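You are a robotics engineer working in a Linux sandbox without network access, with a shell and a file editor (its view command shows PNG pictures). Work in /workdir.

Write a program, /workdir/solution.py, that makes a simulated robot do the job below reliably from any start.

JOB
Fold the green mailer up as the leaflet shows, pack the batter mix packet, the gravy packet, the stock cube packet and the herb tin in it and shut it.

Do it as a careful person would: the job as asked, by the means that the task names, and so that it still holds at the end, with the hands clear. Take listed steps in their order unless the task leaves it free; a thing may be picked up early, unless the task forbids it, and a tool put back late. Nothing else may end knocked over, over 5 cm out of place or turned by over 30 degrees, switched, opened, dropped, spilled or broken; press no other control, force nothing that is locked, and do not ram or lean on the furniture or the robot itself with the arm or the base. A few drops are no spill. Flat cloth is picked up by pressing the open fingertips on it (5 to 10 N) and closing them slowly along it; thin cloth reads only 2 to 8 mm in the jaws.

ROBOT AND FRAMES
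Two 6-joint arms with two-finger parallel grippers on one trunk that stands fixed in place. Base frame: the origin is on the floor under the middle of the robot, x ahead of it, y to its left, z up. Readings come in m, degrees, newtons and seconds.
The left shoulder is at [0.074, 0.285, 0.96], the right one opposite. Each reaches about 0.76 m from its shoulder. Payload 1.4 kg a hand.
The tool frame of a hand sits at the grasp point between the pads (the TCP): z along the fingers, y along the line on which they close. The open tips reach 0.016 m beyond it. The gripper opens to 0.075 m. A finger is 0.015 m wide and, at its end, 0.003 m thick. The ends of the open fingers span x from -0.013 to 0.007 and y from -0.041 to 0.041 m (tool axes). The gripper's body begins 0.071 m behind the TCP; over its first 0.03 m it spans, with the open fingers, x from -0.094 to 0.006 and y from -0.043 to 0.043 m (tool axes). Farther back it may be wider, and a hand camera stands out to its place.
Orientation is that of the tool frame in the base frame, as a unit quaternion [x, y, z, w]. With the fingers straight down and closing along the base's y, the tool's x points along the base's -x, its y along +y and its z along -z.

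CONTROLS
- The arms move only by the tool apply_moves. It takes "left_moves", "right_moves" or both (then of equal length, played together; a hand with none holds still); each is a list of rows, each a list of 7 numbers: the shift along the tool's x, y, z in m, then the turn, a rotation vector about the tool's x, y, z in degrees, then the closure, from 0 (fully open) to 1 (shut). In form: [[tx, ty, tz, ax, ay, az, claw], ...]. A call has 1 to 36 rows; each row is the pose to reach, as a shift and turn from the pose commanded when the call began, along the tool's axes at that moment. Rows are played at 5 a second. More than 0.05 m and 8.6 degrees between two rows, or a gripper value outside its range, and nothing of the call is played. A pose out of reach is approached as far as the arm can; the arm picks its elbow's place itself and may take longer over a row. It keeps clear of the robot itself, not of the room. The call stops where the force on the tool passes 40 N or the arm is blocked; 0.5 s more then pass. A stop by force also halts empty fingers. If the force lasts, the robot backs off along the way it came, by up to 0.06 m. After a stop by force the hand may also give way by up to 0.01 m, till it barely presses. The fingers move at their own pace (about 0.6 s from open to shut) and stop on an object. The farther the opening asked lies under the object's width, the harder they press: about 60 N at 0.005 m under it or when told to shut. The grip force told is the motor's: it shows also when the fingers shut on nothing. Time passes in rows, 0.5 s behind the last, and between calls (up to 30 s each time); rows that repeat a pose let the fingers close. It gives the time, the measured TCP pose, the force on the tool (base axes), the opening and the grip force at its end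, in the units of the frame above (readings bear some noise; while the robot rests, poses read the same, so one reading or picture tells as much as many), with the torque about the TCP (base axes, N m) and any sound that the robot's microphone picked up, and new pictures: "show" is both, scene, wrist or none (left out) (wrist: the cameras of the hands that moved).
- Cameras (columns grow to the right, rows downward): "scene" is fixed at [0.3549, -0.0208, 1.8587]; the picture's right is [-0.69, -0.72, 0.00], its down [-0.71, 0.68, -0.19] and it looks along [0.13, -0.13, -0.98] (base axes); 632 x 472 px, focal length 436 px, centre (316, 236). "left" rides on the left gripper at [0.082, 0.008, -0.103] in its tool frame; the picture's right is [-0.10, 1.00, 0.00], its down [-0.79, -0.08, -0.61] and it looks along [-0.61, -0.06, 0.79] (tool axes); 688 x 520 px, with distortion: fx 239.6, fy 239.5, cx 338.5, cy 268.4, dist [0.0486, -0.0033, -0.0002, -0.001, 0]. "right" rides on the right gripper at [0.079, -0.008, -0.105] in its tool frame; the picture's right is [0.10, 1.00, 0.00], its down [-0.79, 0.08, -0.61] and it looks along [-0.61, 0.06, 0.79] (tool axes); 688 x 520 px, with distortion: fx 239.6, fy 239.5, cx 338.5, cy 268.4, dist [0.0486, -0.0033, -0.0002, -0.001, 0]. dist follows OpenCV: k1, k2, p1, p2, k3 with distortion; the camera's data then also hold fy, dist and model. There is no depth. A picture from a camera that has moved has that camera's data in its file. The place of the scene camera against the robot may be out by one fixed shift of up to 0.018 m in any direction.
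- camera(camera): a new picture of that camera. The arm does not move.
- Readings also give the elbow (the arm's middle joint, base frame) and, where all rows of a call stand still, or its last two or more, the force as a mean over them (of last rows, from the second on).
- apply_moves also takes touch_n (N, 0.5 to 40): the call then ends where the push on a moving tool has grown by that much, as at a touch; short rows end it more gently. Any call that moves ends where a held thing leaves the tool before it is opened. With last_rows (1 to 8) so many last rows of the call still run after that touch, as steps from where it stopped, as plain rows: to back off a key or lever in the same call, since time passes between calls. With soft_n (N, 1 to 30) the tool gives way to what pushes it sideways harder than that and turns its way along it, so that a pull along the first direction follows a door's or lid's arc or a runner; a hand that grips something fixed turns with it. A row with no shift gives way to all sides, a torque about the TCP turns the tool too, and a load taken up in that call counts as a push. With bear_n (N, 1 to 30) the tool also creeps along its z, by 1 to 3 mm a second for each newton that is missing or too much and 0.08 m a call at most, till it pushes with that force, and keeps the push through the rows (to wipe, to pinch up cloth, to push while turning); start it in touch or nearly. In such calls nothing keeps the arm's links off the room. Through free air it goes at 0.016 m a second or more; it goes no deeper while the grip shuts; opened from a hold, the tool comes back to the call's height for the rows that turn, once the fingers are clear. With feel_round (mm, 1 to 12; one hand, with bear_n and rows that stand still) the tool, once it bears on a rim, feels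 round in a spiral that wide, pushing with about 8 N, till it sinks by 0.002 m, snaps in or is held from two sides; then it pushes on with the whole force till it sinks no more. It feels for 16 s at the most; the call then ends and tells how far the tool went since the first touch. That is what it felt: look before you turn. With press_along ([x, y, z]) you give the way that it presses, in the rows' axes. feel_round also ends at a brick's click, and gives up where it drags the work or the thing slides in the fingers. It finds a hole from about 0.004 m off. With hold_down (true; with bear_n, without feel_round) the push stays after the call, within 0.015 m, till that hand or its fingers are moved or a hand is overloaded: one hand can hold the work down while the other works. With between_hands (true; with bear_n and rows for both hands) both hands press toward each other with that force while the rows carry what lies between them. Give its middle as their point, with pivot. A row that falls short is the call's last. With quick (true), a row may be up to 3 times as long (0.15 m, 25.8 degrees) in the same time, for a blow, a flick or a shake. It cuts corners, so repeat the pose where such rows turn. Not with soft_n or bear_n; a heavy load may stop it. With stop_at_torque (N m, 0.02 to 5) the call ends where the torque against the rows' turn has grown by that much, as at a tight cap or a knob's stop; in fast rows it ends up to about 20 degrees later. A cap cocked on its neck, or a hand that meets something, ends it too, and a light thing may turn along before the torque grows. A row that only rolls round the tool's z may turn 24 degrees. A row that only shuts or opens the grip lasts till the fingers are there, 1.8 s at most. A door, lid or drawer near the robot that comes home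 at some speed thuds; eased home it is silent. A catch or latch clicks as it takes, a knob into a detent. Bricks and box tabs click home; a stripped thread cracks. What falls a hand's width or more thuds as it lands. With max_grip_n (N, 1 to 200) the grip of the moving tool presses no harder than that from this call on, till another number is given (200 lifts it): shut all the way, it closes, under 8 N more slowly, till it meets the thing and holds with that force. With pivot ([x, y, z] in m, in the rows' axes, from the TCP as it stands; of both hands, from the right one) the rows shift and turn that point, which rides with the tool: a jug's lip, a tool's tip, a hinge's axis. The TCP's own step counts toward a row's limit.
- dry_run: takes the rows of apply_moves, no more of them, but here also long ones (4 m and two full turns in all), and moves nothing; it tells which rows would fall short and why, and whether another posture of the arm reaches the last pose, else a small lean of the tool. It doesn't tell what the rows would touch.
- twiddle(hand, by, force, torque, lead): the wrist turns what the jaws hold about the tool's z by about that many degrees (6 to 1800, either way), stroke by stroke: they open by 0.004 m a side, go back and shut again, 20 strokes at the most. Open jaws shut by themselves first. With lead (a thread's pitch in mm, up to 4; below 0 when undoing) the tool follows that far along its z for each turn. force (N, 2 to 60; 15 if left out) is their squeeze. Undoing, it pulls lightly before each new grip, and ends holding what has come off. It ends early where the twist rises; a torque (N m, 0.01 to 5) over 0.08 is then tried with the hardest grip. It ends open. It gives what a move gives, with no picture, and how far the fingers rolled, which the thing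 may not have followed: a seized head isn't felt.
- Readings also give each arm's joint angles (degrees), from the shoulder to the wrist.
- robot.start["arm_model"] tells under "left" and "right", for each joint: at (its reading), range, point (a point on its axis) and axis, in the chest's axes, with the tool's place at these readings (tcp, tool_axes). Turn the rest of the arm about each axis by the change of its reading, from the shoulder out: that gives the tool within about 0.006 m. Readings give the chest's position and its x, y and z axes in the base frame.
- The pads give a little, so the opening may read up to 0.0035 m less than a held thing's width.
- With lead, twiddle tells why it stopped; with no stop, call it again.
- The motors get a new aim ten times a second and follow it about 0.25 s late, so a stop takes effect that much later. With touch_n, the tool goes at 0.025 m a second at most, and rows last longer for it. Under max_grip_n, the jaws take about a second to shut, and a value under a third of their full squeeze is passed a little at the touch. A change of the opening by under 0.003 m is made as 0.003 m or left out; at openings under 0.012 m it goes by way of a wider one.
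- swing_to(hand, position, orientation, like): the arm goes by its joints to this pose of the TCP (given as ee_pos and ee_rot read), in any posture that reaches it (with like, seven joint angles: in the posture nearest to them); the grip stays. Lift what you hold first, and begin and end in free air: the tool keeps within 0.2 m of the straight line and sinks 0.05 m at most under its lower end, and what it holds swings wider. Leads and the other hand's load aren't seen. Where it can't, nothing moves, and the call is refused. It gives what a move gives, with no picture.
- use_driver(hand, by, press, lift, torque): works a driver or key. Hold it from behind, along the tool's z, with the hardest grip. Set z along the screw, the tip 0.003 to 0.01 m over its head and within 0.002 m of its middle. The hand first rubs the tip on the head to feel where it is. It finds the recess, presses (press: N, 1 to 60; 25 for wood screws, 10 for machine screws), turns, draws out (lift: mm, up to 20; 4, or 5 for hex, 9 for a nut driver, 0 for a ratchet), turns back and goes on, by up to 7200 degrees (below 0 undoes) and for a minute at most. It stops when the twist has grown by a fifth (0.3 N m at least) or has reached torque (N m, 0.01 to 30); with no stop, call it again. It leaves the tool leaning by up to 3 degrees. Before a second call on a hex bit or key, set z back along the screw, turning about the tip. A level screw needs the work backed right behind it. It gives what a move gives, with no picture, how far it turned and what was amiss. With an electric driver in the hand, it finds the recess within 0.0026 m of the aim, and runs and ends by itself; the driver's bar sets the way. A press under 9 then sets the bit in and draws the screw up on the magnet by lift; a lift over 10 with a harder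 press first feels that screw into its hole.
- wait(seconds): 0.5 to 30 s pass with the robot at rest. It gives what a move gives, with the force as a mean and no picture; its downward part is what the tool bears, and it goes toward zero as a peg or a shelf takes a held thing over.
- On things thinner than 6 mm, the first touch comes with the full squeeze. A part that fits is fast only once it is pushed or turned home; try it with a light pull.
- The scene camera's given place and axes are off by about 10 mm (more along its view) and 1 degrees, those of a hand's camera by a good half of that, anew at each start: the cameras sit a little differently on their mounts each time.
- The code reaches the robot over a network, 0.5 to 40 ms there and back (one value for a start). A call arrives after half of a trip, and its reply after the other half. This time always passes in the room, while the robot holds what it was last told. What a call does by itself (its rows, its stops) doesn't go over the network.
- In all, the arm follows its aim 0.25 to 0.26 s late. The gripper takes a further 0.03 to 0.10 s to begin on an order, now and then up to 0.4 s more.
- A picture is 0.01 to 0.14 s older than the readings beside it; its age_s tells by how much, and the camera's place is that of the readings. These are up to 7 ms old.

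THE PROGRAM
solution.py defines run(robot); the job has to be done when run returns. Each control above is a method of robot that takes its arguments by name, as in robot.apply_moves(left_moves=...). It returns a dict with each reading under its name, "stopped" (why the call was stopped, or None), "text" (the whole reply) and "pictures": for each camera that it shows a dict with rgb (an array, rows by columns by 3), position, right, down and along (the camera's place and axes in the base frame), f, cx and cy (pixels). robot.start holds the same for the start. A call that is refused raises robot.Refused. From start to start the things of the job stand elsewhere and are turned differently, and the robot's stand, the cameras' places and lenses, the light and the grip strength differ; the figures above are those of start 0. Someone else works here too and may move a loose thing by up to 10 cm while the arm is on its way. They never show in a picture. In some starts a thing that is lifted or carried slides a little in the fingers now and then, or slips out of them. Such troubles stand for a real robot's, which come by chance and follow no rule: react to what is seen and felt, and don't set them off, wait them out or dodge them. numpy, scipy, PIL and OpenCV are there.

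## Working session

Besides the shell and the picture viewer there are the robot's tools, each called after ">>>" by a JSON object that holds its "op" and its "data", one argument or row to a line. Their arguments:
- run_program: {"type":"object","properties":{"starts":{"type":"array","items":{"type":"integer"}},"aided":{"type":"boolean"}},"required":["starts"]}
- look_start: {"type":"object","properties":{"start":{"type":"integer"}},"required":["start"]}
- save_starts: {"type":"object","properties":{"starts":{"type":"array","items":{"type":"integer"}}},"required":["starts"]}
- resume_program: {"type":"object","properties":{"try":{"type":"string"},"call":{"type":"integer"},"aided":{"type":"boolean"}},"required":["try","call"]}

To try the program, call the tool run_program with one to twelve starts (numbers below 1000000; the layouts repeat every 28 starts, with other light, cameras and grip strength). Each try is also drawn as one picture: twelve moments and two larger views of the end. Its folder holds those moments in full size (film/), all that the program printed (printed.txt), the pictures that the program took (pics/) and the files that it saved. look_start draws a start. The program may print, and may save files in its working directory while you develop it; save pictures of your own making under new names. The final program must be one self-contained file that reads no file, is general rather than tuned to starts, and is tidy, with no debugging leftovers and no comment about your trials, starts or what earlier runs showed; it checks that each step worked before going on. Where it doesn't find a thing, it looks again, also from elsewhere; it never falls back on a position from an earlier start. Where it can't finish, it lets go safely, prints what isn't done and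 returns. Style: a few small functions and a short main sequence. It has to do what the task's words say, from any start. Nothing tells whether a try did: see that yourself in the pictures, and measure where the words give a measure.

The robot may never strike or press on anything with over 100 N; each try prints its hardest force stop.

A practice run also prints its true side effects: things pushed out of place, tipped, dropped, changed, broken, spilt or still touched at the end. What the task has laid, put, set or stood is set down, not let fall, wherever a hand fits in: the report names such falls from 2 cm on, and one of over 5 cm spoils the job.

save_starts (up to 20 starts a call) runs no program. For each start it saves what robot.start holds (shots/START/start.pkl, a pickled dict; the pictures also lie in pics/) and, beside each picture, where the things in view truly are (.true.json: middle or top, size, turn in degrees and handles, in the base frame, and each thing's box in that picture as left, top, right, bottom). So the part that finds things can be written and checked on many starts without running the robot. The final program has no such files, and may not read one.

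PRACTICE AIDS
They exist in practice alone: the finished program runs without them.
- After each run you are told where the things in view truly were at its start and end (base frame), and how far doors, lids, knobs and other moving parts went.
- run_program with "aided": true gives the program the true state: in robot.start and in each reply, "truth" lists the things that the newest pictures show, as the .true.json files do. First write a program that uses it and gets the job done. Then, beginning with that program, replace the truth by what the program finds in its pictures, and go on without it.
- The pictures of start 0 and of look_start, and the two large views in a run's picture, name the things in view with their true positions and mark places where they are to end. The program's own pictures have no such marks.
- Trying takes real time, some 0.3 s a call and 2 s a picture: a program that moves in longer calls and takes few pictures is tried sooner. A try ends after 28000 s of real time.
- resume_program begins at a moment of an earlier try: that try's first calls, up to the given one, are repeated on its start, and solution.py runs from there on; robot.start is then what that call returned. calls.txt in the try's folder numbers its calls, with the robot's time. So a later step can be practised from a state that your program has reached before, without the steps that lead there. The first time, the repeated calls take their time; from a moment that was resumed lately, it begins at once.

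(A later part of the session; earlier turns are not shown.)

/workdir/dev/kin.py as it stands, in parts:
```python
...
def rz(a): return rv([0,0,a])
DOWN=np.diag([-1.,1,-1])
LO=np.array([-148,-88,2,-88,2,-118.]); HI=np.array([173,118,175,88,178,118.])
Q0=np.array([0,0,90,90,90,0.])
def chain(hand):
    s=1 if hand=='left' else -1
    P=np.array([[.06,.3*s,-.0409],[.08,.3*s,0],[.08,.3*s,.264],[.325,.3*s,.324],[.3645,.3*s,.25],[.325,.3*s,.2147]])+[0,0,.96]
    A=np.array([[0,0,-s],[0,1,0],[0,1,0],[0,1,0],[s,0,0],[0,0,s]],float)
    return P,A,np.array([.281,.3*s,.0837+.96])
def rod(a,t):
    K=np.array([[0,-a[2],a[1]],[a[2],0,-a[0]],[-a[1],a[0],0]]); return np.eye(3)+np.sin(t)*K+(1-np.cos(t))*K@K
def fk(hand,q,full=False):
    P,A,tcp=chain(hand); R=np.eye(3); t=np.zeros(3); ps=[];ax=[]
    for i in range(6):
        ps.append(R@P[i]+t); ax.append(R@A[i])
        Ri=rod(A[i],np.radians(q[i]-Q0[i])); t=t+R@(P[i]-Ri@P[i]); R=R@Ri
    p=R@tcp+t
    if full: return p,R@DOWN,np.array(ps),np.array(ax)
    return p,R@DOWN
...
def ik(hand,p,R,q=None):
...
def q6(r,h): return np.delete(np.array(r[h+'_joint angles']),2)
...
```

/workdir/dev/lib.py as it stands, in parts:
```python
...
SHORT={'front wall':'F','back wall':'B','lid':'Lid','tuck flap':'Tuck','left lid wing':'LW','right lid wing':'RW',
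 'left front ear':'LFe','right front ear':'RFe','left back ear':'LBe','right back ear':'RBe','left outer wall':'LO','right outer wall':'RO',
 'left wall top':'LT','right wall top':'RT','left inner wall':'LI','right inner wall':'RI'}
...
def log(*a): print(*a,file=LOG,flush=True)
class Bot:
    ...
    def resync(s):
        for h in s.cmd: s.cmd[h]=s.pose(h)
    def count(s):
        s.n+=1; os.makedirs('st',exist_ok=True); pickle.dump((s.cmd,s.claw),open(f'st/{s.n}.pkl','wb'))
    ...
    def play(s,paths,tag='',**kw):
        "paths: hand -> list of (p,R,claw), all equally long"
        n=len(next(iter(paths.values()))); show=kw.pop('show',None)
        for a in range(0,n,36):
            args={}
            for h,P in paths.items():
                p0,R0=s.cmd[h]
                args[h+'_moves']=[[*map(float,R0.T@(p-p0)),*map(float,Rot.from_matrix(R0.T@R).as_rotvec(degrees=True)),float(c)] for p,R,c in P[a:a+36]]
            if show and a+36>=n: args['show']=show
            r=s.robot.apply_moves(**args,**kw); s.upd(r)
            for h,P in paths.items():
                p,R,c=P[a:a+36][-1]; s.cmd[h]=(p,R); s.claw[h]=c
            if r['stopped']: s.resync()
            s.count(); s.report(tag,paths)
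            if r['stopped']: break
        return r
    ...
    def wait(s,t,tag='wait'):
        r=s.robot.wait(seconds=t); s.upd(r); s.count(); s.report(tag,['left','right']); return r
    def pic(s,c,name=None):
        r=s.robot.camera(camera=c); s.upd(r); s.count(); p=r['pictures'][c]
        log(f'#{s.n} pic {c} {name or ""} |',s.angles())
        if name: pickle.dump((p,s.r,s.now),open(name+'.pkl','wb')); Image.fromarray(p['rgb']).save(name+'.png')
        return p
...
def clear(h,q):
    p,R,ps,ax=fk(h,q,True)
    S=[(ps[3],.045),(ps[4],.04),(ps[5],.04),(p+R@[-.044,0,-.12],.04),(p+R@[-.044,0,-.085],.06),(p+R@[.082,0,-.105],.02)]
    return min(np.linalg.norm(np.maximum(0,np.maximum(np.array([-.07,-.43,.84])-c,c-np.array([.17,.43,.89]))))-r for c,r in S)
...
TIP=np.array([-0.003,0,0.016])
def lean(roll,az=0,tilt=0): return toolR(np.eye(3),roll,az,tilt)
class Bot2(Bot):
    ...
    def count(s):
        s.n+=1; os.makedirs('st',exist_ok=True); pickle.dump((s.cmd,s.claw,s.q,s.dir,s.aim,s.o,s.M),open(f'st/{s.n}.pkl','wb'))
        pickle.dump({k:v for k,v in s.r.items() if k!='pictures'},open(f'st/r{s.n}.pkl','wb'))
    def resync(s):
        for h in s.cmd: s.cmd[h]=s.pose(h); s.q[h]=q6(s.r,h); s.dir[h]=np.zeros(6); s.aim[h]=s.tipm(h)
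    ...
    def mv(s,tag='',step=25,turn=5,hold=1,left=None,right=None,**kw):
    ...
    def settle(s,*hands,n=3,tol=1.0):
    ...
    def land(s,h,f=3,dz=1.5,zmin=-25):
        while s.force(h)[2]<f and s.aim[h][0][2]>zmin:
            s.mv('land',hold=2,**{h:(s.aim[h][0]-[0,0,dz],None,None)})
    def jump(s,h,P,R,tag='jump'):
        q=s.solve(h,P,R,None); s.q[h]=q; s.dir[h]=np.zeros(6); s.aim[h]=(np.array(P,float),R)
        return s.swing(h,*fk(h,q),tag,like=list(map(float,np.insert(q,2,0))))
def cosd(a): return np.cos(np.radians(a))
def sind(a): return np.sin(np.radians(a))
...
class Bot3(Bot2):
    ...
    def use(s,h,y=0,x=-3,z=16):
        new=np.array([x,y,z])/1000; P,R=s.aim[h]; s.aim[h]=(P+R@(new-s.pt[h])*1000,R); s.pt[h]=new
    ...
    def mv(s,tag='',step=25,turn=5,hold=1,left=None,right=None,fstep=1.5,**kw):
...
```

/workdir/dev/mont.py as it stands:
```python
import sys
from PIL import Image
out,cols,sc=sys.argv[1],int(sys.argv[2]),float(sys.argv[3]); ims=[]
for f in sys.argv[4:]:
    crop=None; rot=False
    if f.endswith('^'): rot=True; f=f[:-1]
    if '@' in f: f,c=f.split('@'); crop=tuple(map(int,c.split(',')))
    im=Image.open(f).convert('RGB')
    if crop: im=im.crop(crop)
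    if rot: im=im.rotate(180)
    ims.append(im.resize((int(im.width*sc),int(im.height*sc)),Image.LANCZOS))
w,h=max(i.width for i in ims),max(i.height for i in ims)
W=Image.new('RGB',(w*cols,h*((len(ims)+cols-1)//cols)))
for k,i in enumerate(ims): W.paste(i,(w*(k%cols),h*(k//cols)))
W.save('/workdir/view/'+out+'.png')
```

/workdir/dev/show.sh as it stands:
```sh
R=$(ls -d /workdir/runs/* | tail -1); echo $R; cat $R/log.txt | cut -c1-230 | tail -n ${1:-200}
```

>>> {"op": "resume_program", "data": {
  "try": "017_start21",
  "call": 1,
  "aided": false
}}

```text
start 21: the program crashed; ended at 1 s after 0 calls; force stops 0; side effects: none; picture: runs/019_start21/film.png
truly, at the start (base frame, m): green mailer middle [0.414, 0.092, 0.741], turned -101.0 degrees; batter mix packet middle [0.533, -0.244, 0.755], turned -33.0 degrees; green mailer inside top [0.418, 0.091, 0.743], turned -101.0 degrees; gravy packet middle [0.489, -0.304, 0.754], turned -38.0 degrees; stock cube packet middle [0.445, -0.363, 0.753], turned -34.0 degrees; herb tin middle [0.401, -0.423, 0.754], turned -39.0 degrees; green mailer right front ear middle [0.291, -0.021, 0.741], turned to -0.0 degrees (shut 90.0, open 0.0); green mailer front wall middle [0.317, 0.112, 0.741], turned to 0.0 degrees (shut 90.0, open 0.0); green mailer right outer wall middle [0.386, -0.046, 0.741], turned to 0.0 degrees (shut 90.0, open 0.0); green mailer right wall top middle [0.378, -0.081, 0.741], turned to 0.0 degrees (shut 90.0, open 0.0); green mailer right inner wall middle [0.371, -0.116, 0.741], turned to 0.0 degrees (shut 90.0, open 0.0); green mailer right back ear middle [0.483, -0.06, 0.741], turned to 0.0 degrees (shut 90.0, open 0.0); small steel tray middle [0.469, -0.331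, 0.746], turned -36.0 degrees; green mailer left front ear middle [0.345, 0.243, 0.741], turned to -0.0 degrees (shut 90.0, open 0.0); green mailer back wall middle [0.511, 0.072, 0.741], turned to -0.0 degrees (shut 90.0, open 0.0); green mailer left outer wall middle [0.442, 0.23, 0.741], turned to 0.0 degrees (shut 90.0, open 0.0)
truly, at the end (base frame, m): green mailer middle [0.414, 0.092, 0.741], turned -101.0 degrees; batter mix packet middle [0.533, -0.244, 0.755], turned -33.0 degrees; green mailer inside top [0.418, 0.091, 0.743], turned -101.0 degrees; gravy packet middle [0.489, -0.304, 0.754], turned -38.0 degrees; stock cube packet middle [0.445, -0.363, 0.753], turned -34.0 degrees; herb tin middle [0.401, -0.423, 0.754], turned -39.0 degrees; green mailer front wall middle [0.317, 0.112, 0.741], turned to 0.0 degrees (shut 90.0, open 0.0); green mailer left front ear middle [0.345, 0.243, 0.741], turned to -0.0 degrees (shut 90.0, open 0.0); green mailer right front ear middle [0.291, -0.021, 0.741], turned to -0.0 degrees (shut 90.0, open 0.0); green mailer left outer wall middle [0.442, 0.23, 0.741], turned to 0.0 degrees (shut 90.0, open 0.0); green mailer left wall top middle [0.449, 0.265, 0.741], turned to 0.0 degrees (shut 90.0, open 0.0); green mailer right outer wall middle [0.386, -0.046, 0.741], turned to 0.0 degrees (shut 90.0, open 0.0); green mailer back wall middle [0.511, 0.072, 0.741], turned to -0.0 degrees (shut 90.0, open 0.0); green mailer left inner wall middle [0.456, 0.3, 0.741], turned to 0.0 degrees (shut 90.0, open 0.0); green mailer right wall top middle [0.378, -0.081, 0.741], turned to 0.0 degrees (shut 90.0, open 0.0); green mailer left back ear middle [0.536, 0.205, 0.741], turned to 0.0 degrees (shut 90.0, open 0.0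)
truly, parts that move: green mailer right front ear turns from 90 (shut) to 0 (open) degrees: -0 at the start, -0 to -0 on the way, -0 at the end; green mailer front wall turns from 90 (shut) to 0 (open) degrees: 0 at the start, 0 to 0 on the way, 0 at the end; green mailer right outer wall turns from 90 (shut) to 0 (open) degrees: 0 at the start, 0 to 0 on the way, 0 at the end; green mailer right wall top turns from 90 (shut) to 0 (open) degrees: 0 at the start, 0 to 0 on the way, 0 at the end; green mailer right inner wall turns from 90 (shut) to 0 (open) degrees: 0 at the start, 0 to 0 on the way, 0 at the end; green mailer right back ear turns from 90 (shut) to 0 (open) degrees: 0 at the start, 0 to 0 on the way, 0 at the end; green mailer left front ear turns from 90 (shut) to 0 (open) degrees: -0 at the start, -0 to -0 on the way, -0 at the end; green mailer back wall turns from 90 (shut) to 0 (open) degrees: -0 at the start, -0 to -0 on the way, -0 at the end
Traceback (most recent call last):
  File "solution.py", line 4, in run
    b=Bot3(robot); rng=np.random.default_rng(1)
  File "/workdir/dev/lib.py", line 167, in __init__
    Bot2.__init__(s,robot,None,cal)
    ~~~~~~~~~~~~~^^^^^^^^^^^^^^^^^^
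  File "/workdir/dev/lib.py", line 93, in __init__
    Bot.__init__(s,robot); s.cal=cal; s.o,s.M=s.frame()
                                              ~~~~~~~^^
  File "/workdir/dev/lib.py", line 27, in frame
    m=s.truth['green mailer']; return np.array([m['centre'][0],m['centre'][1],0.74]),rz(m['yaw'])
      ~~~~~~~^^^^^^^^^^^^^^^^
KeyError: 'green mailer'
```

>>> {"op": "resume_program", "data": {
  "try": "017_start21",
  "call": 1,
  "aided": true
}}

```text
start 21: the program ran to its end; ended at 59 s after 2303 calls; force stops 0; side effects: none; picture: runs/020_start21/film.png
truly, at the start (base frame, m): green mailer middle [0.414, 0.092, 0.741], turned -101.0 degrees; batter mix packet middle [0.533, -0.244, 0.755], turned -33.0 degrees; green mailer inside top [0.418, 0.091, 0.743], turned -101.0 degrees; gravy packet middle [0.489, -0.304, 0.754], turned -38.0 degrees; stock cube packet middle [0.445, -0.363, 0.753], turned -34.0 degrees; herb tin middle [0.401, -0.423, 0.754], turned -39.0 degrees; green mailer right front ear middle [0.291, -0.021, 0.741], turned to -0.0 degrees (shut 90.0, open 0.0); green mailer front wall middle [0.317, 0.112, 0.741], turned to 0.0 degrees (shut 90.0, open 0.0); green mailer right outer wall middle [0.386, -0.046, 0.741], turned to 0.0 degrees (shut 90.0, open 0.0); green mailer right wall top middle [0.378, -0.081, 0.741], turned to 0.0 degrees (shut 90.0, open 0.0); green mailer right inner wall middle [0.371, -0.116, 0.741], turned to 0.0 degrees (shut 90.0, open 0.0); green mailer right back ear middle [0.483, -0.06, 0.741], turned to 0.0 degrees (shut 90.0, open 0.0); small steel tray middle [0.469, -0.331, 0.746], turned -36.0 degrees; green mailer left front ear middle [0.345, 0.243, 0.741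], turned to -0.0 degrees (shut 90.0, open 0.0); green mailer back wall middle [0.511, 0.072, 0.741], turned to -0.0 degrees (shut 90.0, open 0.0); green mailer left outer wall middle [0.442, 0.23, 0.741], turned to 0.0 degrees (shut 90.0, open 0.0)
truly, at the end (base frame, m): green mailer middle [0.414, 0.092, 0.741], turned -101.0 degrees; batter mix packet middle [0.533, -0.244, 0.755], turned -33.0 degrees; green mailer inside top [0.418, 0.091, 0.743], turned -101.0 degrees; gravy packet middle [0.489, -0.304, 0.754], turned -38.0 degrees; stock cube packet middle [0.445, -0.363, 0.753], turned -34.0 degrees; herb tin middle [0.401, -0.423, 0.754], turned -39.0 degrees; green mailer left front ear middle [0.345, 0.243, 0.741], turned to -0.0 degrees (shut 90.0, open 0.0); green mailer left wall top middle [0.449, 0.265, 0.741], turned to 0.0 degrees (shut 90.0, open 0.0); green mailer left inner wall middle [0.456, 0.3, 0.741], turned to 0.0 degrees (shut 90.0, open 0.0); green mailer left outer wall middle [0.442, 0.23, 0.741], turned to 0.0 degrees (shut 90.0, open 0.0); small steel tray middle [0.469, -0.331, 0.746], turned -36.0 degrees; green mailer right inner wall middle [0.371, -0.116, 0.741], turned to 0.0 degrees (shut 90.0, open 0.0); green mailer front wall middle [0.317, 0.112, 0.741], turned to 0.0 degrees (shut 90.0, open 0.0); green mailer right wall top middle [0.378, -0.081, 0.741], turned to 0.0 degrees (shut 90.0, open 0.0); green mailer left back ear middle [0.536, 0.205, 0.741], turned to 0.0 degrees (shut 90.0, open 0.0); green mailer right outer wall middle [0.386, -0.046, 0.741], turned to 0.0 degrees (shut 90.0, open 0.0)
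truly, parts that move: green mailer right front ear turns from 90 (shut) to 0 (open) degrees: -0 at the start, -0 to -0 on the way, -0 at the end; green mailer front wall turns from 90 (shut) to 0 (open) degrees: 0 at the start, 0 to 0 on the way, 0 at the end; green mailer right outer wall turns from 90 (shut) to 0 (open) degrees: 0 at the start, 0 to 0 on the way, 0 at the end; green mailer right wall top turns from 90 (shut) to 0 (open) degrees: 0 at the start, 0 to 0 on the way, 0 at the end; green mailer right inner wall turns from 90 (shut) to 0 (open) degrees: 0 at the start, 0 to 0 on the way, 0 at the end; green mailer right back ear turns from 90 (shut) to 0 (open) degrees: 0 at the start, 0 to 0 on the way, 0 at the end; green mailer left front ear turns from 90 (shut) to 0 (open) degrees: -0 at the start, -0 to -0 on the way, -0 at the end; green mailer back wall turns from 90 (shut) to 0 (open) degrees: -0 at the start, -0 to -0 on the way, -0 at the end
```

```bash
cd /workdir; R=$(ls -d runs/* | tail -1); cut -c1-200 $R/log.txt; cp $R/dry.pkl dev/; python3 - <<'E'
import pickle,collections,re
D,B=pickle.load(open('/workdir/dev/dry.pkl','rb'))
print(collections.Counter(re.sub(r'[\d.]+ (m|degrees)','#',d[-1])[:150] for d in D).most_common(14))
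print(collections.Counter(re.sub(r'[\d.]+ (m|degrees)','#',d[-1])[:150] for d in B).most_common(6))
E
```

```text
#1 swing | l(-194 -118.9 141.4) e(-164 5 19) r(1 -8 92) F(1 -2 -1) g75 | M(0 0 1 y0 t0)   
#2 swing | r(405 -15.9 151.6) e(30 30 -96) r(-3 -1 -2) F(1 0 1) g75 | M(0 0 1 y0 t0)   
#3 wait | l(-190 -120.9 141.6) e(-160 3 19) r(0 -8 95) F(0 -2 0) g75 | r(404 -5.4 149.0) e(29 41 -98) r(0 0 -1) F(0 1 -1) g75 | M(0 0 1 y0 t0)   
1800 500
[('right hand would fall short: row 3 (row 3: the arm would meet the other arm; short by # and #; another posture of the arm reaches the last pose)', 461), ('left hand would fall short: row 3 (row 3: the arm would meet the other arm; short by # and #; another posture of the arm reaches the last pose)', 449), ('every row is in reach', 362), ('right hand would fall short: row 3 (row 3: the arm would meet the other arm; short by # and #; no clear posture reaches the last pose from here; it do', 152), ('left hand would fall short: row 3 (row 3: the arm would meet the other arm; short by # and #; no clear posture reaches the last pose from here; it doe', 144), ("right hand would fall short: row 1, 2, 3 (row 1: the arm would meet the robot's body; short by # and #; another posture of the arm reaches the last po", 53), ("left hand would fall short: row 1, 2, 3 (row 1: the arm would meet the robot's body; short by # and #; another posture of the arm reaches the last pos", 51), ("right hand would fall short: row 3 (row 3: the arm can't take that pose from this posture; short by # and #; no clear posture reaches the last pose fr", 22), ("left hand would fall short: row 3 (row 3: the arm can't take that pose from this posture; short by # and #; no clear posture reaches the last pose fro", 14), ('left hand would fall short: row 3 (row 3: the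 arm is stretched; short by # and #; no clear posture reaches the last pose from here; it does with the t', 13), ("right hand would fall short: row 1, 2, 3 (row 1: the arm would meet the robot's body; short by # and #; no clear posture reaches the last pose from he", 10), ('right hand would fall short: row 3 (row 3: joint 4 at its end (1 is at the shoulder); short by # and #; no clear posture reaches the last pose from he', 10), ("left hand would fall short: row 3 (row 3: the arm would meet the robot's body; short by # and #; no clear posture reaches the last pose from here; it ", 10), ("left hand would fall short: row 3 (row 3: the arm would meet the robot's body; short by # and #; another posture of the arm reaches the last pose)", 7)]
[("right hand would fall short: row 2 (row 2: the arm would meet the robot's body; short by # and #; no clear posture reaches the last pose from here)", 248), ("left hand would fall short: row 2 (row 2: the arm would meet the robot's body; short by # and #; no clear posture reaches the last pose from here)", 230), ('right hand would fall short: row 2 (row 2: joint 3 at its end (1 is at the shoulder); short by # and #; no clear posture reaches the last pose from he', 9), ('left hand would fall short: row 2 (row 2: joint 3 at its end (1 is at the shoulder); short by # and #; no clear posture reaches the last pose from her', 6), ('right hand would fall short: row 2 (row 2: joint 6 at its end (1 is at the shoulder); short by # and #; no clear posture reaches the last pose from he', 3), ("right hand would fall short: row 2 (row 2: the arm would meet the robot's body; short by # and #; no clear posture reaches the last pose from here; it", 2)]
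```

```bash
cd /workdir/dev; cat > capfit.py <<'E'
import pickle,re,sys
from kin import *
from scipy.optimize import least_squares
D,B=pickle.load(open('dry.pkl','rb'))
def frames(h,q):
    "link frames (R,t) mapping Q0-pose offsets from the joint's point: upper, fore, w4, w5, tool"
    P,A,tcp=chain(h); R=np.eye(3); t=np.zeros(3); out=[]
    for i in range(6):
        Ri=rod(A[i],np.radians(q[i]-Q0[i])); t=t+R@(P[i]-Ri@P[i]); R=R@Ri; out.append((R,R@P[i]+t))
    out[5]=(R@DOWN,R@tcp+t)
    return np.array([o[0] for o in out]),np.array([o[1] for o in out])
S=[];Fr=[]
for h,p,R,c1,g,e,d,Rg,c2,tx in D:
    m=re.search(r'short: row 3 \(row 3: the arm would meet the other arm; short by ([\d.]+) m and ([\d.]+)',tx)
    if m and tx.count('would fall short')==1 and float(m[2])<0.2 and float(m[1])<0.325: pg=e+d*float(m[1]); kind=0
    elif tx.startswith('every'): pg=e; kind=1
    else: continue
    q1,e1=ik(h,p,R); q2,e2=ik(g,pg,Rg)
    if e1+e2>2e-3: continue
    if h=='right': q1,q2,c1,c2=q2,q1,c2,c1
    S.append((*frames('left',q1),*frames('right',q2),c1,c2,kind))
RL,TL,RR,TR,CL,CR,KIND=[np.array(x) for x in zip(*S)]
print(len(S),KIND.sum())
# link, a, b, r, finger side
CAP=[(1,(0,0,0),(0,0,.264),.04,0),(2,(0,0,0),(.06,0,.06),.045,0),(2,(.06,0,.06),(.245,0,.06),.035,0),(3,(0,-.02,0),(0,.02,0),.04,0),(3,(-.02,0,-.07),(.04,0,-.07),.04,0),
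 (5,(-.044,0,-.2),(-.044,0,-.11),.035,0),(5,(-.06,-.04,-.087),(-.06,.04,-.087),.025,0),(5,(-.02,-.04,-.087),(-.02,.04,-.087),.025,0),
 (5,(-.003,.002,.012),(-.003,.012,-.06),.008,1),(5,(-.005,.002,.01),(-.06,.012,-.06),.008,1),(5,(.082,-.01,-.11),(.082,.01,-.11),.025,0),(5,(0,0,-.15),(.082,0,-.12),.012,0)]
def segs(x,R,T,C,h):
    A=[];Bb=[];r=[]
    for k,(l,_,_,_,f) in enumerate(CAP):
        a,b,rr=x[7*k:7*k+3],x[7*k+3:7*k+6],x[7*k+6]
        for s in ((1,-1) if f else (1 if h=='left' else -1,)):
            m=np.array([1,s,1]); o=(f*s*0.0375*(1-C))[:,None]*[0,1,0]
            A.append(T[:,l]+np.einsum('nij,nj->ni',R[:,l],a*m+o)); Bb.append(T[:,l]+np.einsum('nij,nj->ni',R[:,l],b*m+o)); r.append(rr)
    return np.stack(A,1),np.stack(Bb,1),np.array(r)
def segdist(a,b,c,d):
    u=(b-a)[:,:,None]; v=(d-c)[:,None]; w=a[:,:,None]-c[:,None]
    A=(u*u).sum(-1)+1e-12;Bq=(u*v).sum(-1);C=(v*v).sum(-1)+1e-12;Dq=(u*w).sum(-1);E=(v*w).sum(-1)
    s=np.clip((Bq*E-C*Dq)/(A*C-Bq*Bq+1e-14),0,1); t=np.clip((Bq*s+E)/C,0,1); s=np.clip((Bq*t-Dq)/A,0,1)
    return np.linalg.norm(w+s[...,None]*u-t[...,None]*v,axis=-1)
def dist(x,full=False):
    a,b,r=segs(x,RL,TL,CL,'left'); c,d,r2=segs(x,RR,TR,CR,'right'); M=segdist(a,b,c,d)-r[:,None]-r2
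    return M if full else M.min((1,2))
x0=np.concatenate([[*a,*b,r] for l,a,b,r,f in CAP])
def f(x):
    d=dist(x)*1000; return np.r_[np.where(KIND==1,np.minimum(d,0),d),(x-x0)*150]
print(np.percentile(f(x0)[:len(KIND)][KIND==0],[1,10,50,90,99]))
s=least_squares(f,x0,loss='soft_l1',f_scale=2,x_scale=0.01,max_nfev=25); x=s.x
print(np.percentile(f(x)[:len(KIND)][KIND==0],[1,5,25,50,75,95,99]))
for k,c in enumerate(CAP): print(c[0],(x[7*k:7*k+7]*1000).round().astype(int),c[4])
M=dist(x,True)[KIND==0]; i=M.reshape(len(M),-1).argmin(1); print(np.bincount(np.r_[i//M.shape[1],i%M.shape[1]]))
pickle.dump((CAP,x),open('caps.pkl','wb'))
# body
Sb=[]
for h,e,R,tx in B:
    m=re.search(r"row 2 \(row 2: the arm would meet the robot's body; short by ([\d.]+) m",tx)
    if m:
        q,er=ik(h,e+[float(m[1]),0,0],R)
        if er<1e-3: Sb.append((h,*frames(h,q)))
pts=[]
for h,R,T in Sb:
    a,b,r=segs(x,R[None],T[None],np.ones(1),h); t=np.linspace(0,1,5)[:,None,None]
    pts.append(np.concatenate([(a[0]+t*(b-a)[0])[:,3:].reshape(-1,3),np.tile(r[3:],5)[:,None]],1))
pts=np.array(pts)
def g(y):
    lo=np.array([-.1,-y[1],y[2]]);hi=np.array([y[0],y[1],y[3]]); c=pts[...,:3]
    d=np.linalg.norm(np.maximum(0,np.maximum(lo-c,c-hi)),axis=-1)-pts[...,3]
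    return d.min(1)*1000
s=least_squares(g,[.17,.43,.84,.89],loss='soft_l1',f_scale=2,x_scale=.01); print(s.x,np.percentile(s.fun,[1,5,25,50,75,95,99]))
E
time python3 capfit.py
```

```text
1572 362
[-47.3002 -34.7616  -8.2196  18.3596  37.226 ]
[-11.2409  -7.3863  -2.1745   0.1646   3.3576  10.214   22.4311]
1 [-14 -29  -5  -2   4 264  42] 0
2 [ -2   1   3  38 -45  58  39] 0
2 [ 60  10  78 242   9  55  45] 0
3 [  5  -6  -2 -32  14   6  46] 0
3 [ -1   4 -66  67   0 -69  36] 0
5 [ -49  -10 -219  -49   -8 -113    3] 0
5 [-90 -71 -69 -57  76 -98   2] 0
5 [-29 -75 -80 -17  36 -95   1] 0
5 [ -1  11  11  12  28 -83   1] 1
5 [  -5    4    6 -103   32  -63    1] 1
5 [ 104    2 -115   87   15  -86    3] 0
5 [   4   -2 -120   98    0 -136    2] 0
[   1    5   24  199 1261   24  225  103   59   51  142  159   55  112]
[0.2279 0.4398 0.8228 0.8519] [-16.9349  -3.217   -3.217   -1.1544  -1.1376   1.0262   4.6579]
real	1m38.958s
user	1m29.375s
sys	0m11.569s
```

```bash
cd /workdir/dev; cat > /tmp/b.py <<'E'
import pickle,re,sys
sys.path.insert(0,'/workdir/dev')
from kin import *
D,B=pickle.load(open('dry.pkl','rb'))
out=[]
for h,e,R,tx in B:
    m=re.search(r"row 2 \(row 2: the arm would meet the robot's body; short by ([\d.]+) m",tx)
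    if m:
        p=e+[float(m[1]),0,0]; q,er=ik(h,p,R); _,_,ps,ax=fk(h,q,True)
        cam=p+R@[.082,0,-.105]
        out.append([p[0],p[1]*(1 if h=='left' else -1),p[2],*R[:,2],cam[0],cam[2],ps[4][0],ps[4][2],q[1],q[2],q[3]])
out=np.array(out); np.set_printoptions(precision=2)
print(np.histogram(out[:,0],bins=12))
print(out[np.argsort(out[:,0])][::14])
E
python3 /tmp/b.py
```

```text
(array([ 3,  7, 26, 52, 89, 71, 52, 43, 37, 41, 32, 27]), array([0.14, 0.15, 0.17, 0.18, 0.2 , 0.22, 0.23, 0.25, 0.26, 0.28, 0.29, 0.31, 0.32]))
[[  0.14   0.45   0.81   0.05   0.13  -0.99   0.11   0.9    0.16   0.98  -6.17 153.16  25.28]
 [  0.17   0.21   0.86  -0.04   0.14  -0.99   0.09   0.97   0.26   1.02 -15.09 147.24  46.66]
 [  0.18   0.1    0.84  -0.11   0.07  -0.99   0.11   0.96   0.27   1.     9.02 128.75  43.55]
 [  0.19   0.09   0.79  -0.15  -0.57  -0.81   0.13   0.91   0.29   0.92  16.73 151.58   2.53]
 [  0.19   0.21   0.86   0.05  -0.04  -1.     0.12   0.96   0.26   1.03 -14.9  145.01  48.47]
 [  0.2    0.17   0.79  -0.    -0.04  -1.     0.12   0.9    0.27   0.96   3.85 148.68  26.43]
 [  0.2    0.25   0.76   0.    -0.01  -1.     0.13   0.87   0.27   0.93  10.02 153.52  16.57]
 [  0.2   -0.01   0.85   0.02  -0.    -1.     0.14   0.95   0.25   1.01  30.73  96.63  52.43]
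 [  0.21  -0.01   0.76   0.02  -0.27  -0.96   0.14   0.87   0.26   0.92  28.32 131.83   6.47]
 [  0.21   0.2    0.86  -0.1   -0.67  -0.74   0.14   0.96   0.3    0.96   5.03 143.84  42.74]
 [  0.21   0.13   0.86  -0.13  -0.78  -0.62   0.24   0.86   0.26   1.01 -16.21 154.33  24.79]
 [  0.21   0.24   0.86  -0.01   0.01  -1.     0.25   0.96   0.22   1.02 -15.61 147.12  49.3 ]
 [  0.21  -0.05   0.87   0.32  -0.03  -0.95   0.2    0.97   0.16   1.03  30.95  94.17  48.65]
 [  0.22   0.15   0.84  -0.06  -0.69  -0.72   0.23   0.86   0.26   1.   -13.45 156.08  21.57]
 [  0.22   0.19   0.8    0.36  -0.16  -0.92   0.12   0.88   0.23   0.98 -14.82 166.08   5.71]
 [  0.22   0.22   0.84   0.1   -0.54  -0.84   0.23   0.89   0.23   1.01 -27.38 159.73  34.49]
 [  0.23   0.25   0.75   0.     0.01  -1.     0.2    0.85   0.27   0.91  15.1  152.87  11.71]
 [  0.23   0.02   0.84   0.34  -0.15  -0.93   0.16   0.91   0.2    1.01  15.47 121.93  26.32]
 [  0.23   0.23   0.81   0.27   0.61  -0.75   0.13   0.89   0.27   0.95   0.55 158.94  12.4 ]
 [  0.24  -0.06   0.76   0.27   0.77  -0.58   0.18   0.76   0.22   0.93  32.79 145.12 -51.94]
 [  0.24   0.34   0.84   0.39   0.35  -0.85   0.13   0.91   0.25   1.01 -20.6  158.76  22.92]
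 [  0.24   0.3    0.75   0.39   0.2   -0.9    0.2    0.86   0.21   0.9   16.69 170.72 -21.67]
 [  0.25   0.16   0.8    0.15   0.3   -0.94   0.24   0.92   0.24   0.93  24.33 127.84  37.66]
 [  0.25   0.28   0.76  -0.02   0.39  -0.92   0.17   0.86   0.34   0.9   26.13 136.67  26.54]
 [  0.26   0.19   0.83   0.2    0.3   -0.93   0.28   0.91   0.23   1.   -16.74 158.6   18.58]
 [  0.26  -0.05   0.83   0.16   0.83  -0.53   0.3    0.84   0.22   0.97  19.08 148.82 -44.41]
 [  0.27   0.21   0.75   0.07  -0.03  -1.     0.31   0.86   0.27   0.92  16.75 149.84   9.21]
 [  0.28   0.29   0.77   0.32   0.06  -0.95   0.18   0.85   0.29   0.96   3.02 156.95   1.  ]
 [  0.28   0.18   0.83   0.28   0.8   -0.54   0.19   0.84   0.31   0.96   5.44 155.27  -5.62]
 [  0.29   0.1    0.79   0.26  -0.31  -0.91   0.31   0.87   0.24   0.96  10.81 149.05  -3.77]
 [  0.29   0.23   0.77   0.29  -0.28  -0.92   0.19   0.83   0.32   0.95  11.3  151.15  -2.2 ]
 [  0.3   -0.09   0.85   0.69  -0.42  -0.59   0.19   0.85   0.21   1.01  22.86 123.04 -14.04]
 [  0.31   0.34   0.77   0.38  -0.23  -0.9    0.19   0.83   0.32   0.95  13.33 147.25   2.47]
 [  0.31   0.04   0.79   0.51   0.32  -0.79   0.19   0.83   0.29   0.97  17.23 141.34 -15.4 ]
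 [  0.32  -0.08   0.78   0.78   0.26  -0.57   0.19   0.81   0.23   0.93  35.59 130.47 -31.82]]
```

```bash
cd /workdir/dev; cat > col.py <<'E'
import pickle
from kin import *
CAP,XC=pickle.load(open('/workdir/dev/caps.pkl','rb'))
def frames(h,q):
    P,A,tcp=chain(h); R=np.eye(3); t=np.zeros(3); out=[]
    for i in range(6):
        Ri=rod(A[i],np.radians(q[i]-Q0[i])); t=t+R@(P[i]-Ri@P[i]); R=R@Ri; out.append((R,R@P[i]+t))
    out[5]=(R@DOWN,R@tcp+t); return out
def segs(h,q,c):
    Fr=frames(h,q); A=[];B=[];r=[]
    for k,(l,_,_,_,f) in enumerate(CAP):
        a,b,rr=XC[7*k:7*k+3],XC[7*k+3:7*k+6],XC[7*k+6]; R,t=Fr[l]
        for s in ((1,-1) if f else (1 if h=='left' else -1,)):
            m=np.array([1,s,1]); o=np.array([0,f*s*0.0375*(1-c),0]); A.append(t+R@(a*m+o)); B.append(t+R@(b*m+o)); r.append(rr)
    return np.array(A),np.array(B),np.array(r)
def segdist(a,b,c,d):
    u=(b-a)[:,None]; v=(d-c)[None]; w=a[:,None]-c[None]
    A=(u*u).sum(-1)+1e-12;Bq=(u*v).sum(-1);C=(v*v).sum(-1)+1e-12;Dq=(u*w).sum(-1);E=(v*w).sum(-1)
    s=np.clip((Bq*E-C*Dq)/(A*C-Bq*Bq+1e-14),0,1); t=np.clip((Bq*s+E)/C,0,1); s=np.clip((Bq*t-Dq)/A,0,1)
    return np.linalg.norm(w+s[...,None]*u-t[...,None]*v,axis=-1)
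def gap(ql,qr,cl=1,cr=1):
    a,b,r=segs('left',ql,cl); c,d,r2=segs('right',qr,cr); return (segdist(a,b,c,d)-r[:,None]-r2).min()
E
python3 - <<'E'
s=open('/workdir/dev/lib.py').read()
s=s.replace("from kin import *\n","from kin import *\nfrom col import gap\n",1)
s=s.replace("""            if r['stopped']: s.resync()
""","""            short=[f'{k[:5]}: {v}' for k,v in r.items() if 'out of reach' in k]
            if short: log('   SHORT!',short)
            if r['stopped'] or short: s.resync()
            g=gap(q6(r,'left'),q6(r,'right'),s.claw['left'],s.claw['right'])
            if g<0.012: log('   GAP!',round(g*1000))
""")
open('/workdir/dev/lib.py','w').write(s)
E
cd /workdir; cat > solution.py <<'E'
import sys; sys.path.insert(0,'/workdir/dev')
from lib import *
def run(robot):
    b=Bot3(robot); b.M=rz(-101.3)
    Rr=lean(110,170,25); Rl=lean(0,90,10)
    sg=-np.sign((Rl@[0,1,0])[1]); b.use('left',37.5*sg)
    b.jump('left',(-25,-150,120),Rl)
    b.jump('right',(40,100,120),Rr)
    b.mv(left=((-25,-142,20),Rl,0),right=((-5,100,20),Rr,1),hold=2)
    b.mv(step=5,right=((-5,100,3),Rr,1))
    b.mv('hold',right=(None,None,None,(0,0,-14)))
    b.mv(step=3,left=((-25,-138,7),Rl,0)); b.settle('left',n=2)
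    b.land('left',f=2.5,dz=1)
    for f in (4,6,8):
        b.mv('pre',left=(None,None,None,(0,f,0)),right=(None,None,None,(0,-f/3,-14)))
    b.pic('left','a')
    P=b.aim['left'][0]
    for a in (2,4,7,10,15,20,25,30,35,40,45,50):
        f=8
        b.mv(f'arc{a}',step=2,left=((-25,-66.5+(P[1]+66.5)*cosd(a),P[2]-(P[1]+66.5)*sind(a)),None,None,(0,f*cosd(a)+1*sind(a),-f*sind(a)+1*cosd(a))))
        if a in(20,40): b.pic('left',f'a{a}')
    b.mv('rel',step=10,left=((-25,-160,60),None,None,(0,0,0)))
    b.wait(1); b.wait(5); b.wait(20)
    b.pic('left','e')
E
python3 dev/mock.py 21; grep '!' /tmp/mock/log.txt | uniq | head -20
```

```text
mock done 63 calls 66 s
```

>>> {"op": "run_program", "data": {
  "starts": [21],
  "aided": true
}}

```text
start 21: the program ran to its end; ended at 66 s after 34 calls; force stops 0; side effects: kit box back is still touched; picture: runs/021_start21/film.png
truly, at the start (base frame, m): green mailer middle [0.414, 0.092, 0.741], turned -101.0 degrees; batter mix packet middle [0.533, -0.244, 0.755], turned -33.0 degrees; green mailer inside top [0.418, 0.091, 0.743], turned -101.0 degrees; gravy packet middle [0.489, -0.304, 0.754], turned -38.0 degrees; stock cube packet middle [0.445, -0.363, 0.753], turned -34.0 degrees; herb tin middle [0.401, -0.423, 0.754], turned -39.0 degrees; green mailer right front ear middle [0.291, -0.021, 0.741], turned to -0.0 degrees (shut 90.0, open 0.0); green mailer front wall middle [0.317, 0.112, 0.741], turned to 0.0 degrees (shut 90.0, open 0.0); green mailer right outer wall middle [0.386, -0.046, 0.741], turned to 0.0 degrees (shut 90.0, open 0.0); green mailer right wall top middle [0.378, -0.081, 0.741], turned to 0.0 degrees (shut 90.0, open 0.0); green mailer right inner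 wall middle [0.371, -0.116, 0.741], turned to 0.0 degrees (shut 90.0, open 0.0); green mailer right back ear middle [0.483, -0.06, 0.741], turned to 0.0 degrees (shut 90.0, open 0.0); small steel tray middle [0.469, -0.331, 0.746], turned -36.0 degrees; green mailer left front ear middle [0.345, 0.243, 0.741], turned to -0.0 degrees (shut 90.0, open 0.0); green mailer back wall middle [0.511, 0.072, 0.741], turned to -0.0 degrees (shut 90.0, open 0.0); green mailer left outer wall middle [0.442, 0.23, 0.741], turned to 0.0 degrees (shut 90.0, open 0.0)
truly, at the end (base frame, m): green mailer middle [0.414, 0.092, 0.742], turned -102.0 degrees; batter mix packet middle [0.533, -0.244, 0.755], turned -33.0 degrees; green mailer inside top [0.418, 0.091, 0.743], turned -102.0 degrees; gravy packet middle [0.489, -0.304, 0.754], turned -38.0 degrees; stock cube packet middle [0.445, -0.363, 0.753], turned -34.0 degrees; herb tin middle [0.401, -0.423, 0.754], turned -39.0 degrees; green mailer back wall middle [0.511, 0.072, 0.741], turned to 0.0 degrees (shut 90.0, open 0.0); green mailer front wall middle [0.317, 0.112, 0.742], turned to 0.6 degrees (shut 90.0, open 0.0); green mailer lid middle [0.606, 0.053, 0.741], turned to 0.0 degrees (shut 90.0, open 0.0); green mailer right back ear middle [0.483, -0.06, 0.742], turned to 0.0 degrees (shut 90.0, open 0.0); green mailer left back ear middle [0.536, 0.205, 0.742], turned to 0.0 degrees (shut 90.0, open 0.0); green mailer left front ear middle [0.345, 0.244, 0.742], turned to -0.1 degrees (shut 90.0, open 0.0); green mailer right lid wing middle [0.583, -0.067, 0.742], turned to 0.0 degrees (shut 90.0, open 0.0); green mailer left lid wing middle [0.632, 0.171, 0.742], turned to 0.0 degrees (shut 90.0, open 0.0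); green mailer right outer wall middle [0.386, -0.046, 0.742], turned to 0.2 degrees (shut 90.0, open 0.0); green mailer left outer wall middle [0.442, 0.23, 0.742], turned to 0.2 degrees (shut 90.0, open 0.0)
truly, parts that move: green mailer right front ear turns from 90 (shut) to 0 (open) degrees: -0 at the start, -0 to -0 on the way, -0 at the end; green mailer front wall turns from 90 (shut) to 0 (open) degrees: 0 at the start, 0 to 2.8 on the way, 0.6 at the end; green mailer right outer wall turns from 90 (shut) to 0 (open) degrees: 0 at the start, 0 to 0.2 on the way, 0.2 at the end; green mailer right wall top turns from 90 (shut) to 0 (open) degrees: 0 at the start, 0 to 0 on the way, 0 at the end; green mailer right inner wall turns from 90 (shut) to 0 (open) degrees: 0 at the start, 0 to 0 on the way, 0 at the end; green mailer right back ear turns from 90 (shut) to 0 (open) degrees: 0 at the start, 0 to 0 on the way, 0 at the end; green mailer left front ear turns from 90 (shut) to 0 (open) degrees: -0 at the start, -0.1 to -0 on the way, -0.1 at the end; green mailer back wall turns from 90 (shut) to 0 (open) degrees: -0 at the start, -0 to 7.2 on the way, 0 at the end
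```

```bash
cd /workdir; dev/show.sh; R=$(ls -d runs/* | tail -1); python3 dev/mont.py m 4 1.1 $R/{a,a20,a40,e}.png@180,130,560,420^
```

```text
/workdir/runs/021_start21
#1 jump | l(-21 -160.8 117.0) e(4 -11 -3) r(-3 0 4) F(2 1 1) g75 | M(0 0 1 y0 t0)   
#2 jump | r(48 89.8 112.4) e(8 -10 -8) r(-1 -3 2) F(2 -3 -1) g75 | M(0 0 1 y0 t0)   
#3  | l(-23 -145.1 15.9) e(2 -3 -4) r(-1 0 0) F(0 0 0) g75 | r(-2 94.7 13.4) e(3 -5 -7) r(-1 -1 0) F(1 -1 0) g0 | M(0 0 1 y0 t0)   
#4  | r(-6 97.1 6.9) e(-1 -3 4) r(0 0 0) F(0 1 7) g0 | M(0 0 2 y0 t0)   
#5 hold | r(-3 96.9 1.8) e(2 -3 -1) r(0 -1 0) F(1 0 18) g0 | M(0 0 2 y0 t0)   
#6  | l(-25 -141.6 4.8) e(0 -4 -2) r(-1 0 0) F(-1 0 0) g75 | M(0 0 2 y0 t0)   
#7 settle | l(-25 -139.9 5.0) e(0 -2 -2) r(0 0 0) F(0 -1 0) g75 | M(0 0 2 y0 t0)   
#8 settle | l(-26 -139.5 5.2) e(-1 -2 -2) r(0 0 0) F(1 0 -1) g75 | M(0 0 2 y0 t0)   
#9 land | l(-27 -139.4 5.2) e(-2 -1 -1) r(0 0 0) F(0 -1 0) g75 | M(0 0 2 y0 t0)   
#10 land | l(-27 -139.4 5.1) e(-2 -1 0) r(0 0 0) F(-1 -1 0) g75 | M(0 0 2 y0 t0)   
#11 land | l(-26 -138.9 4.3) e(-1 -1 0) r(0 0 0) F(0 -3 4) g75 | M(0 0 2 y0 t0)   
#12 pre | l(-23 -130.3 5.1) e(2 8 1) r(2 0 0) F(1 -4 1) g75 | r(-4 93.5 0.1) e(1 -6 -3) r(-1 -1 0) F(0 3 19) g0 | M(0 0 2 y0 t0)   
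#13 pre | l(-23 -129.7 5.1) e(2 8 1) r(2 0 0) F(-1 -6 1) g75 | r(-4 92.5 -0.3) e(1 -8 -3) r(-1 -1 0) F(0 2 19) g0 | M(0 0 2 y0 t0)   
#14 pre | l(-23 -129.2 5.1) e(2 9 1) r(2 0 0) F(0 -7 0) g75 | r(-3 91.4 -0.6) e(2 -9 -4) r(-1 -1 0) F(0 4 20) g0 | M(0 0 2 y0 t0)   
#15 pic left a | 
#16 arc2 | l(-23 -129.0 5.2) e(2 9 -1) r(2 0 0) F(0 -7 -2) g75 | M(0 0 2 y0 t0)   
#17 arc4 | l(-23 -128.9 6.5) e(2 9 -2) r(2 0 0) F(1 -7 -2) g75 | M(0 0 2 y0 t0) B=0.4  
#18 arc7 | l(-23 -129.0 10.3) e(2 9 -2) r(2 0 0) F(0 -5 -2) g75 | M(0 0 3 y0 t1) B=1.4 LO=0.2  
#19 arc10 | l(-23 -128.5 13.8) e(2 8 -3) r(2 0 0) F(-1 -7 -1) g75 | M(0 0 4 y0 t2) F=0.6 B=2.4 LO=0.4  
#20 arc15 | l(-23 -128.8 18.3) e(2 7 -4) r(2 0 0) F(0 -7 -2) g75 | M(0 0 6 y0 t4) F=1.2 B=3.6 LO=0.6  
#21 arc20 | l(-23 -128.5 22.5) e(2 5 -6) r(2 0 0) F(2 -8 -1) g75 | M(0 0 7 y0 t5) F=1.7 B=4.7 LO=0.8  
#22 pic left a20 | F=1.7 B=4.7 LO=0.8
#23 arc25 | l(-23 -127.5 28.9) e(2 4 -5) r(1 0 0) F(1 -7 -1) g75 | M(0 0 9 y-1 t6) F=2.5 B=6.3 LO=1.1  
#24 arc30 | l(-23 -127.4 32.1) e(2 1 -8) r(1 0 0) F(2 -7 -1) g75 | M(0 0 10 y-1 t7) F=2.8 B=7.2 LO=1.2  
#25 arc35 | l(-11 -76.1 52.5) e(14 49 7) r(10 -3 0) F(-1 0 -2) g75 | M(0 0 2 y-1 t0) F=0.6 LO=0.2 RO=0.2  
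#26 arc40 | l(-11 -72.0 55.9) e(14 49 6) r(10 -3 0) F(0 -1 -1) g75 | M(0 0 2 y-1 t0) F=0.6 LO=0.2 RO=0.2  
#27 pic left a40 | F=0.6 LO=0.2 RO=0.2
#28 arc45 | l(-13 -71.3 60.5) e(12 46 6) r(10 -2 0) F(1 -1 -1) g75 | M(0 0 2 y-1 t0) F=0.6 LO=0.2 RO=0.2  
#29 arc50 | l(-14 -71.7 62.9) e(11 41 4) r(9 -2 0) F(0 -1 -1) g75 | M(0 0 2 y-1 t0) F=0.6 LO=0.2 RO=0.2  
#30 rel | l(-26 -154.0 58.5) e(-1 6 -2) r(2 0 0) F(1 1 0) g75 | M(0 0 2 y-1 t0) F=0.6 LO=0.2 RO=0.2  
#31 wait | l(-26 -154.0 58.5) e(-1 6 -2) r(2 0 0) F(0 2 -1) g75 | r(-4 92.7 1.1) e(1 -7 -2) r(-1 -1 0) F(2 1 19) g0 | M(0 0 2 y-1 t0) F=0.6 LO=0.2 RO=0.2  
#32 wait | l(-26 -154.0 58.5) e(-1 6 -2) r(2 0 0) F(1 2 -1) g75 | r(-4 92.7 1.1) e(1 -7 -2) r(-1 -1 0) F(2 0 19) g0 | M(0 0 2 y-1 t0) F=0.6 LO=0.2 RO=0.2  
#33 wait | l(-26 -154.0 58.5) e(-1 6 -2) r(2 0 0) F(0 0 1) g75 | r(-4 92.7 1.1) e(1 -7 -2) r(-1 -1 0) F(2 1 18) g0 | M(0 0 2 y-1 t0) F=0.6 LO=0.2 RO=0.2  
#34 pic left e | F=0.6 LO=0.2 RO=0.2
```

```bash
cd /workdir; cat > dev/plan.py <<'E'
import os,sys; os.makedirs('/tmp/mock',exist_ok=True); os.chdir('/tmp/mock'); sys.path.insert(0,'/workdir/dev')
from lib import *
def Q(h,P,R,o=(0.414,0.092),yaw=-101.3,y=0):
    M=rz(yaw); R=M@R; q,e=ik(h,np.array([*o,.74])+M@np.array(P)/1000-R@(TIP+[0,y/1000,0]),R)
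    return q if e<1e-3 and np.all(q>LO+5) and np.all(q<HI-5) and clear(h,q)>0.005 else None
E
cat > /tmp/a.py <<'E'
import sys; sys.path.insert(0,'/workdir/dev')
from plan import *
res=[]
for lr in (0,180):
  for X in (-25,20):
    ql=[Q('left',(X,-66.5-64.5*cosd(a),64.5*sind(a)),lean(lr,90,-a/3)) for a in(0,50)]
    if any(q is None for q in ql): print('no',lr,X); continue
    for hx in (X+30,X+50):
      for roll in (70,100,130,160):
        for az in (120,150,180,210):
          for t in (20,35):
            qr=Q('right',(hx,45,3),lean(roll,az,t))
            if qr is not None: res.append((round(min(gap(q,qr) for q in ql)*1000),lr,X,hx,roll,az,t))
res.sort(reverse=True)
for lr in(0,180):
  for d in (30,50): print([r for r in res if r[3]-r[2]==d and r[1]==lr][:5])
E
python3 /tmp/a.py
```

```text
no 180 20
[(39, 0, 20, 50, 130, 210, 35), (38, 0, 20, 50, 100, 210, 35), (38, 0, -25, 5, 100, 210, 35), (24, 0, 20, 50, 160, 210, 35), (23, 0, -25, 5, 160, 210, 35)]
[(50, 0, 20, 70, 100, 210, 35), (50, 0, -25, 25, 100, 210, 35), (47, 0, 20, 70, 130, 210, 35), (45, 0, -25, 25, 130, 210, 35), (30, 0, -25, 25, 100, 180, 35)]
[(64, 180, -25, 5, 100, 210, 35), (59, 180, -25, 5, 70, 210, 35), (58, 180, -25, 5, 100, 180, 35), (54, 180, -25, 5, 130, 180, 35), (45, 180, -25, 5, 160, 210, 35)]
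[(76, 180, -25, 25, 130, 210, 35), (71, 180, -25, 25, 100, 210, 35), (70, 180, -25, 25, 100, 180, 35), (63, 180, -25, 25, 130, 180, 35), (59, 180, -25, 25, 70, 210, 35)]
```

```bash
cd /workdir; cat > solution.py <<'E'
import sys; sys.path.insert(0,'/workdir/dev')
from lib import *
def run(robot):
    b=Bot3(robot); b.M=rz(-101.3)
    Rr=lean(100,210,35); Rl=lean(180,90,5)
    b.jump('left',(-25,-150,120),Rl)
    b.jump('right',(40,40,120),Rr)
    b.mv(left=((-25,-142,20),Rl,1),right=((0,30,20),Rr,1),hold=2)
    b.mv(step=5,right=((0,30,3),Rr,1))
    b.mv('hold',right=(None,None,None,(0,0,-14)))
    b.mv(step=3,left=((-25,-138,7),Rl,1)); b.settle('left',n=2)
    b.land('left',f=2.5,dz=1)
    for f in (4,6,8):
        b.mv('pre',left=(None,None,None,(0,f,-1)),right=(None,None,None,(0,-f/3,-14)))
    b.pic('left','a')
    P=b.aim['left'][0]
    for a in (3,7,10,15,20,25,30,35,40,45,50,55,60):
        f=8
        b.mv(f'arc{a}',step=2,left=((-25,-66.5+(P[1]+66.5)*cosd(a),P[2]-(P[1]+66.5)*sind(a)),lean(180,90,5-a/3),None,(0,f*cosd(a)+2*sind(a),-f*sind(a)+2*cosd(a))))
        if a in(20,40): b.pic('left',f'a{a}')
    b.mv('rel',step=10,left=(None,None,None,(0,0,0)))
    b.mv('rel',step=10,left=((-25,-160,70),None,None,(0,0,0)))
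    b.wait(1); b.wait(5); b.wait(20)
    b.pic('left','e')
E
python3 dev/mock.py 21; grep '!' /tmp/mock/log.txt | uniq | head -20
```

```text
mock done 65 calls 70 s
```

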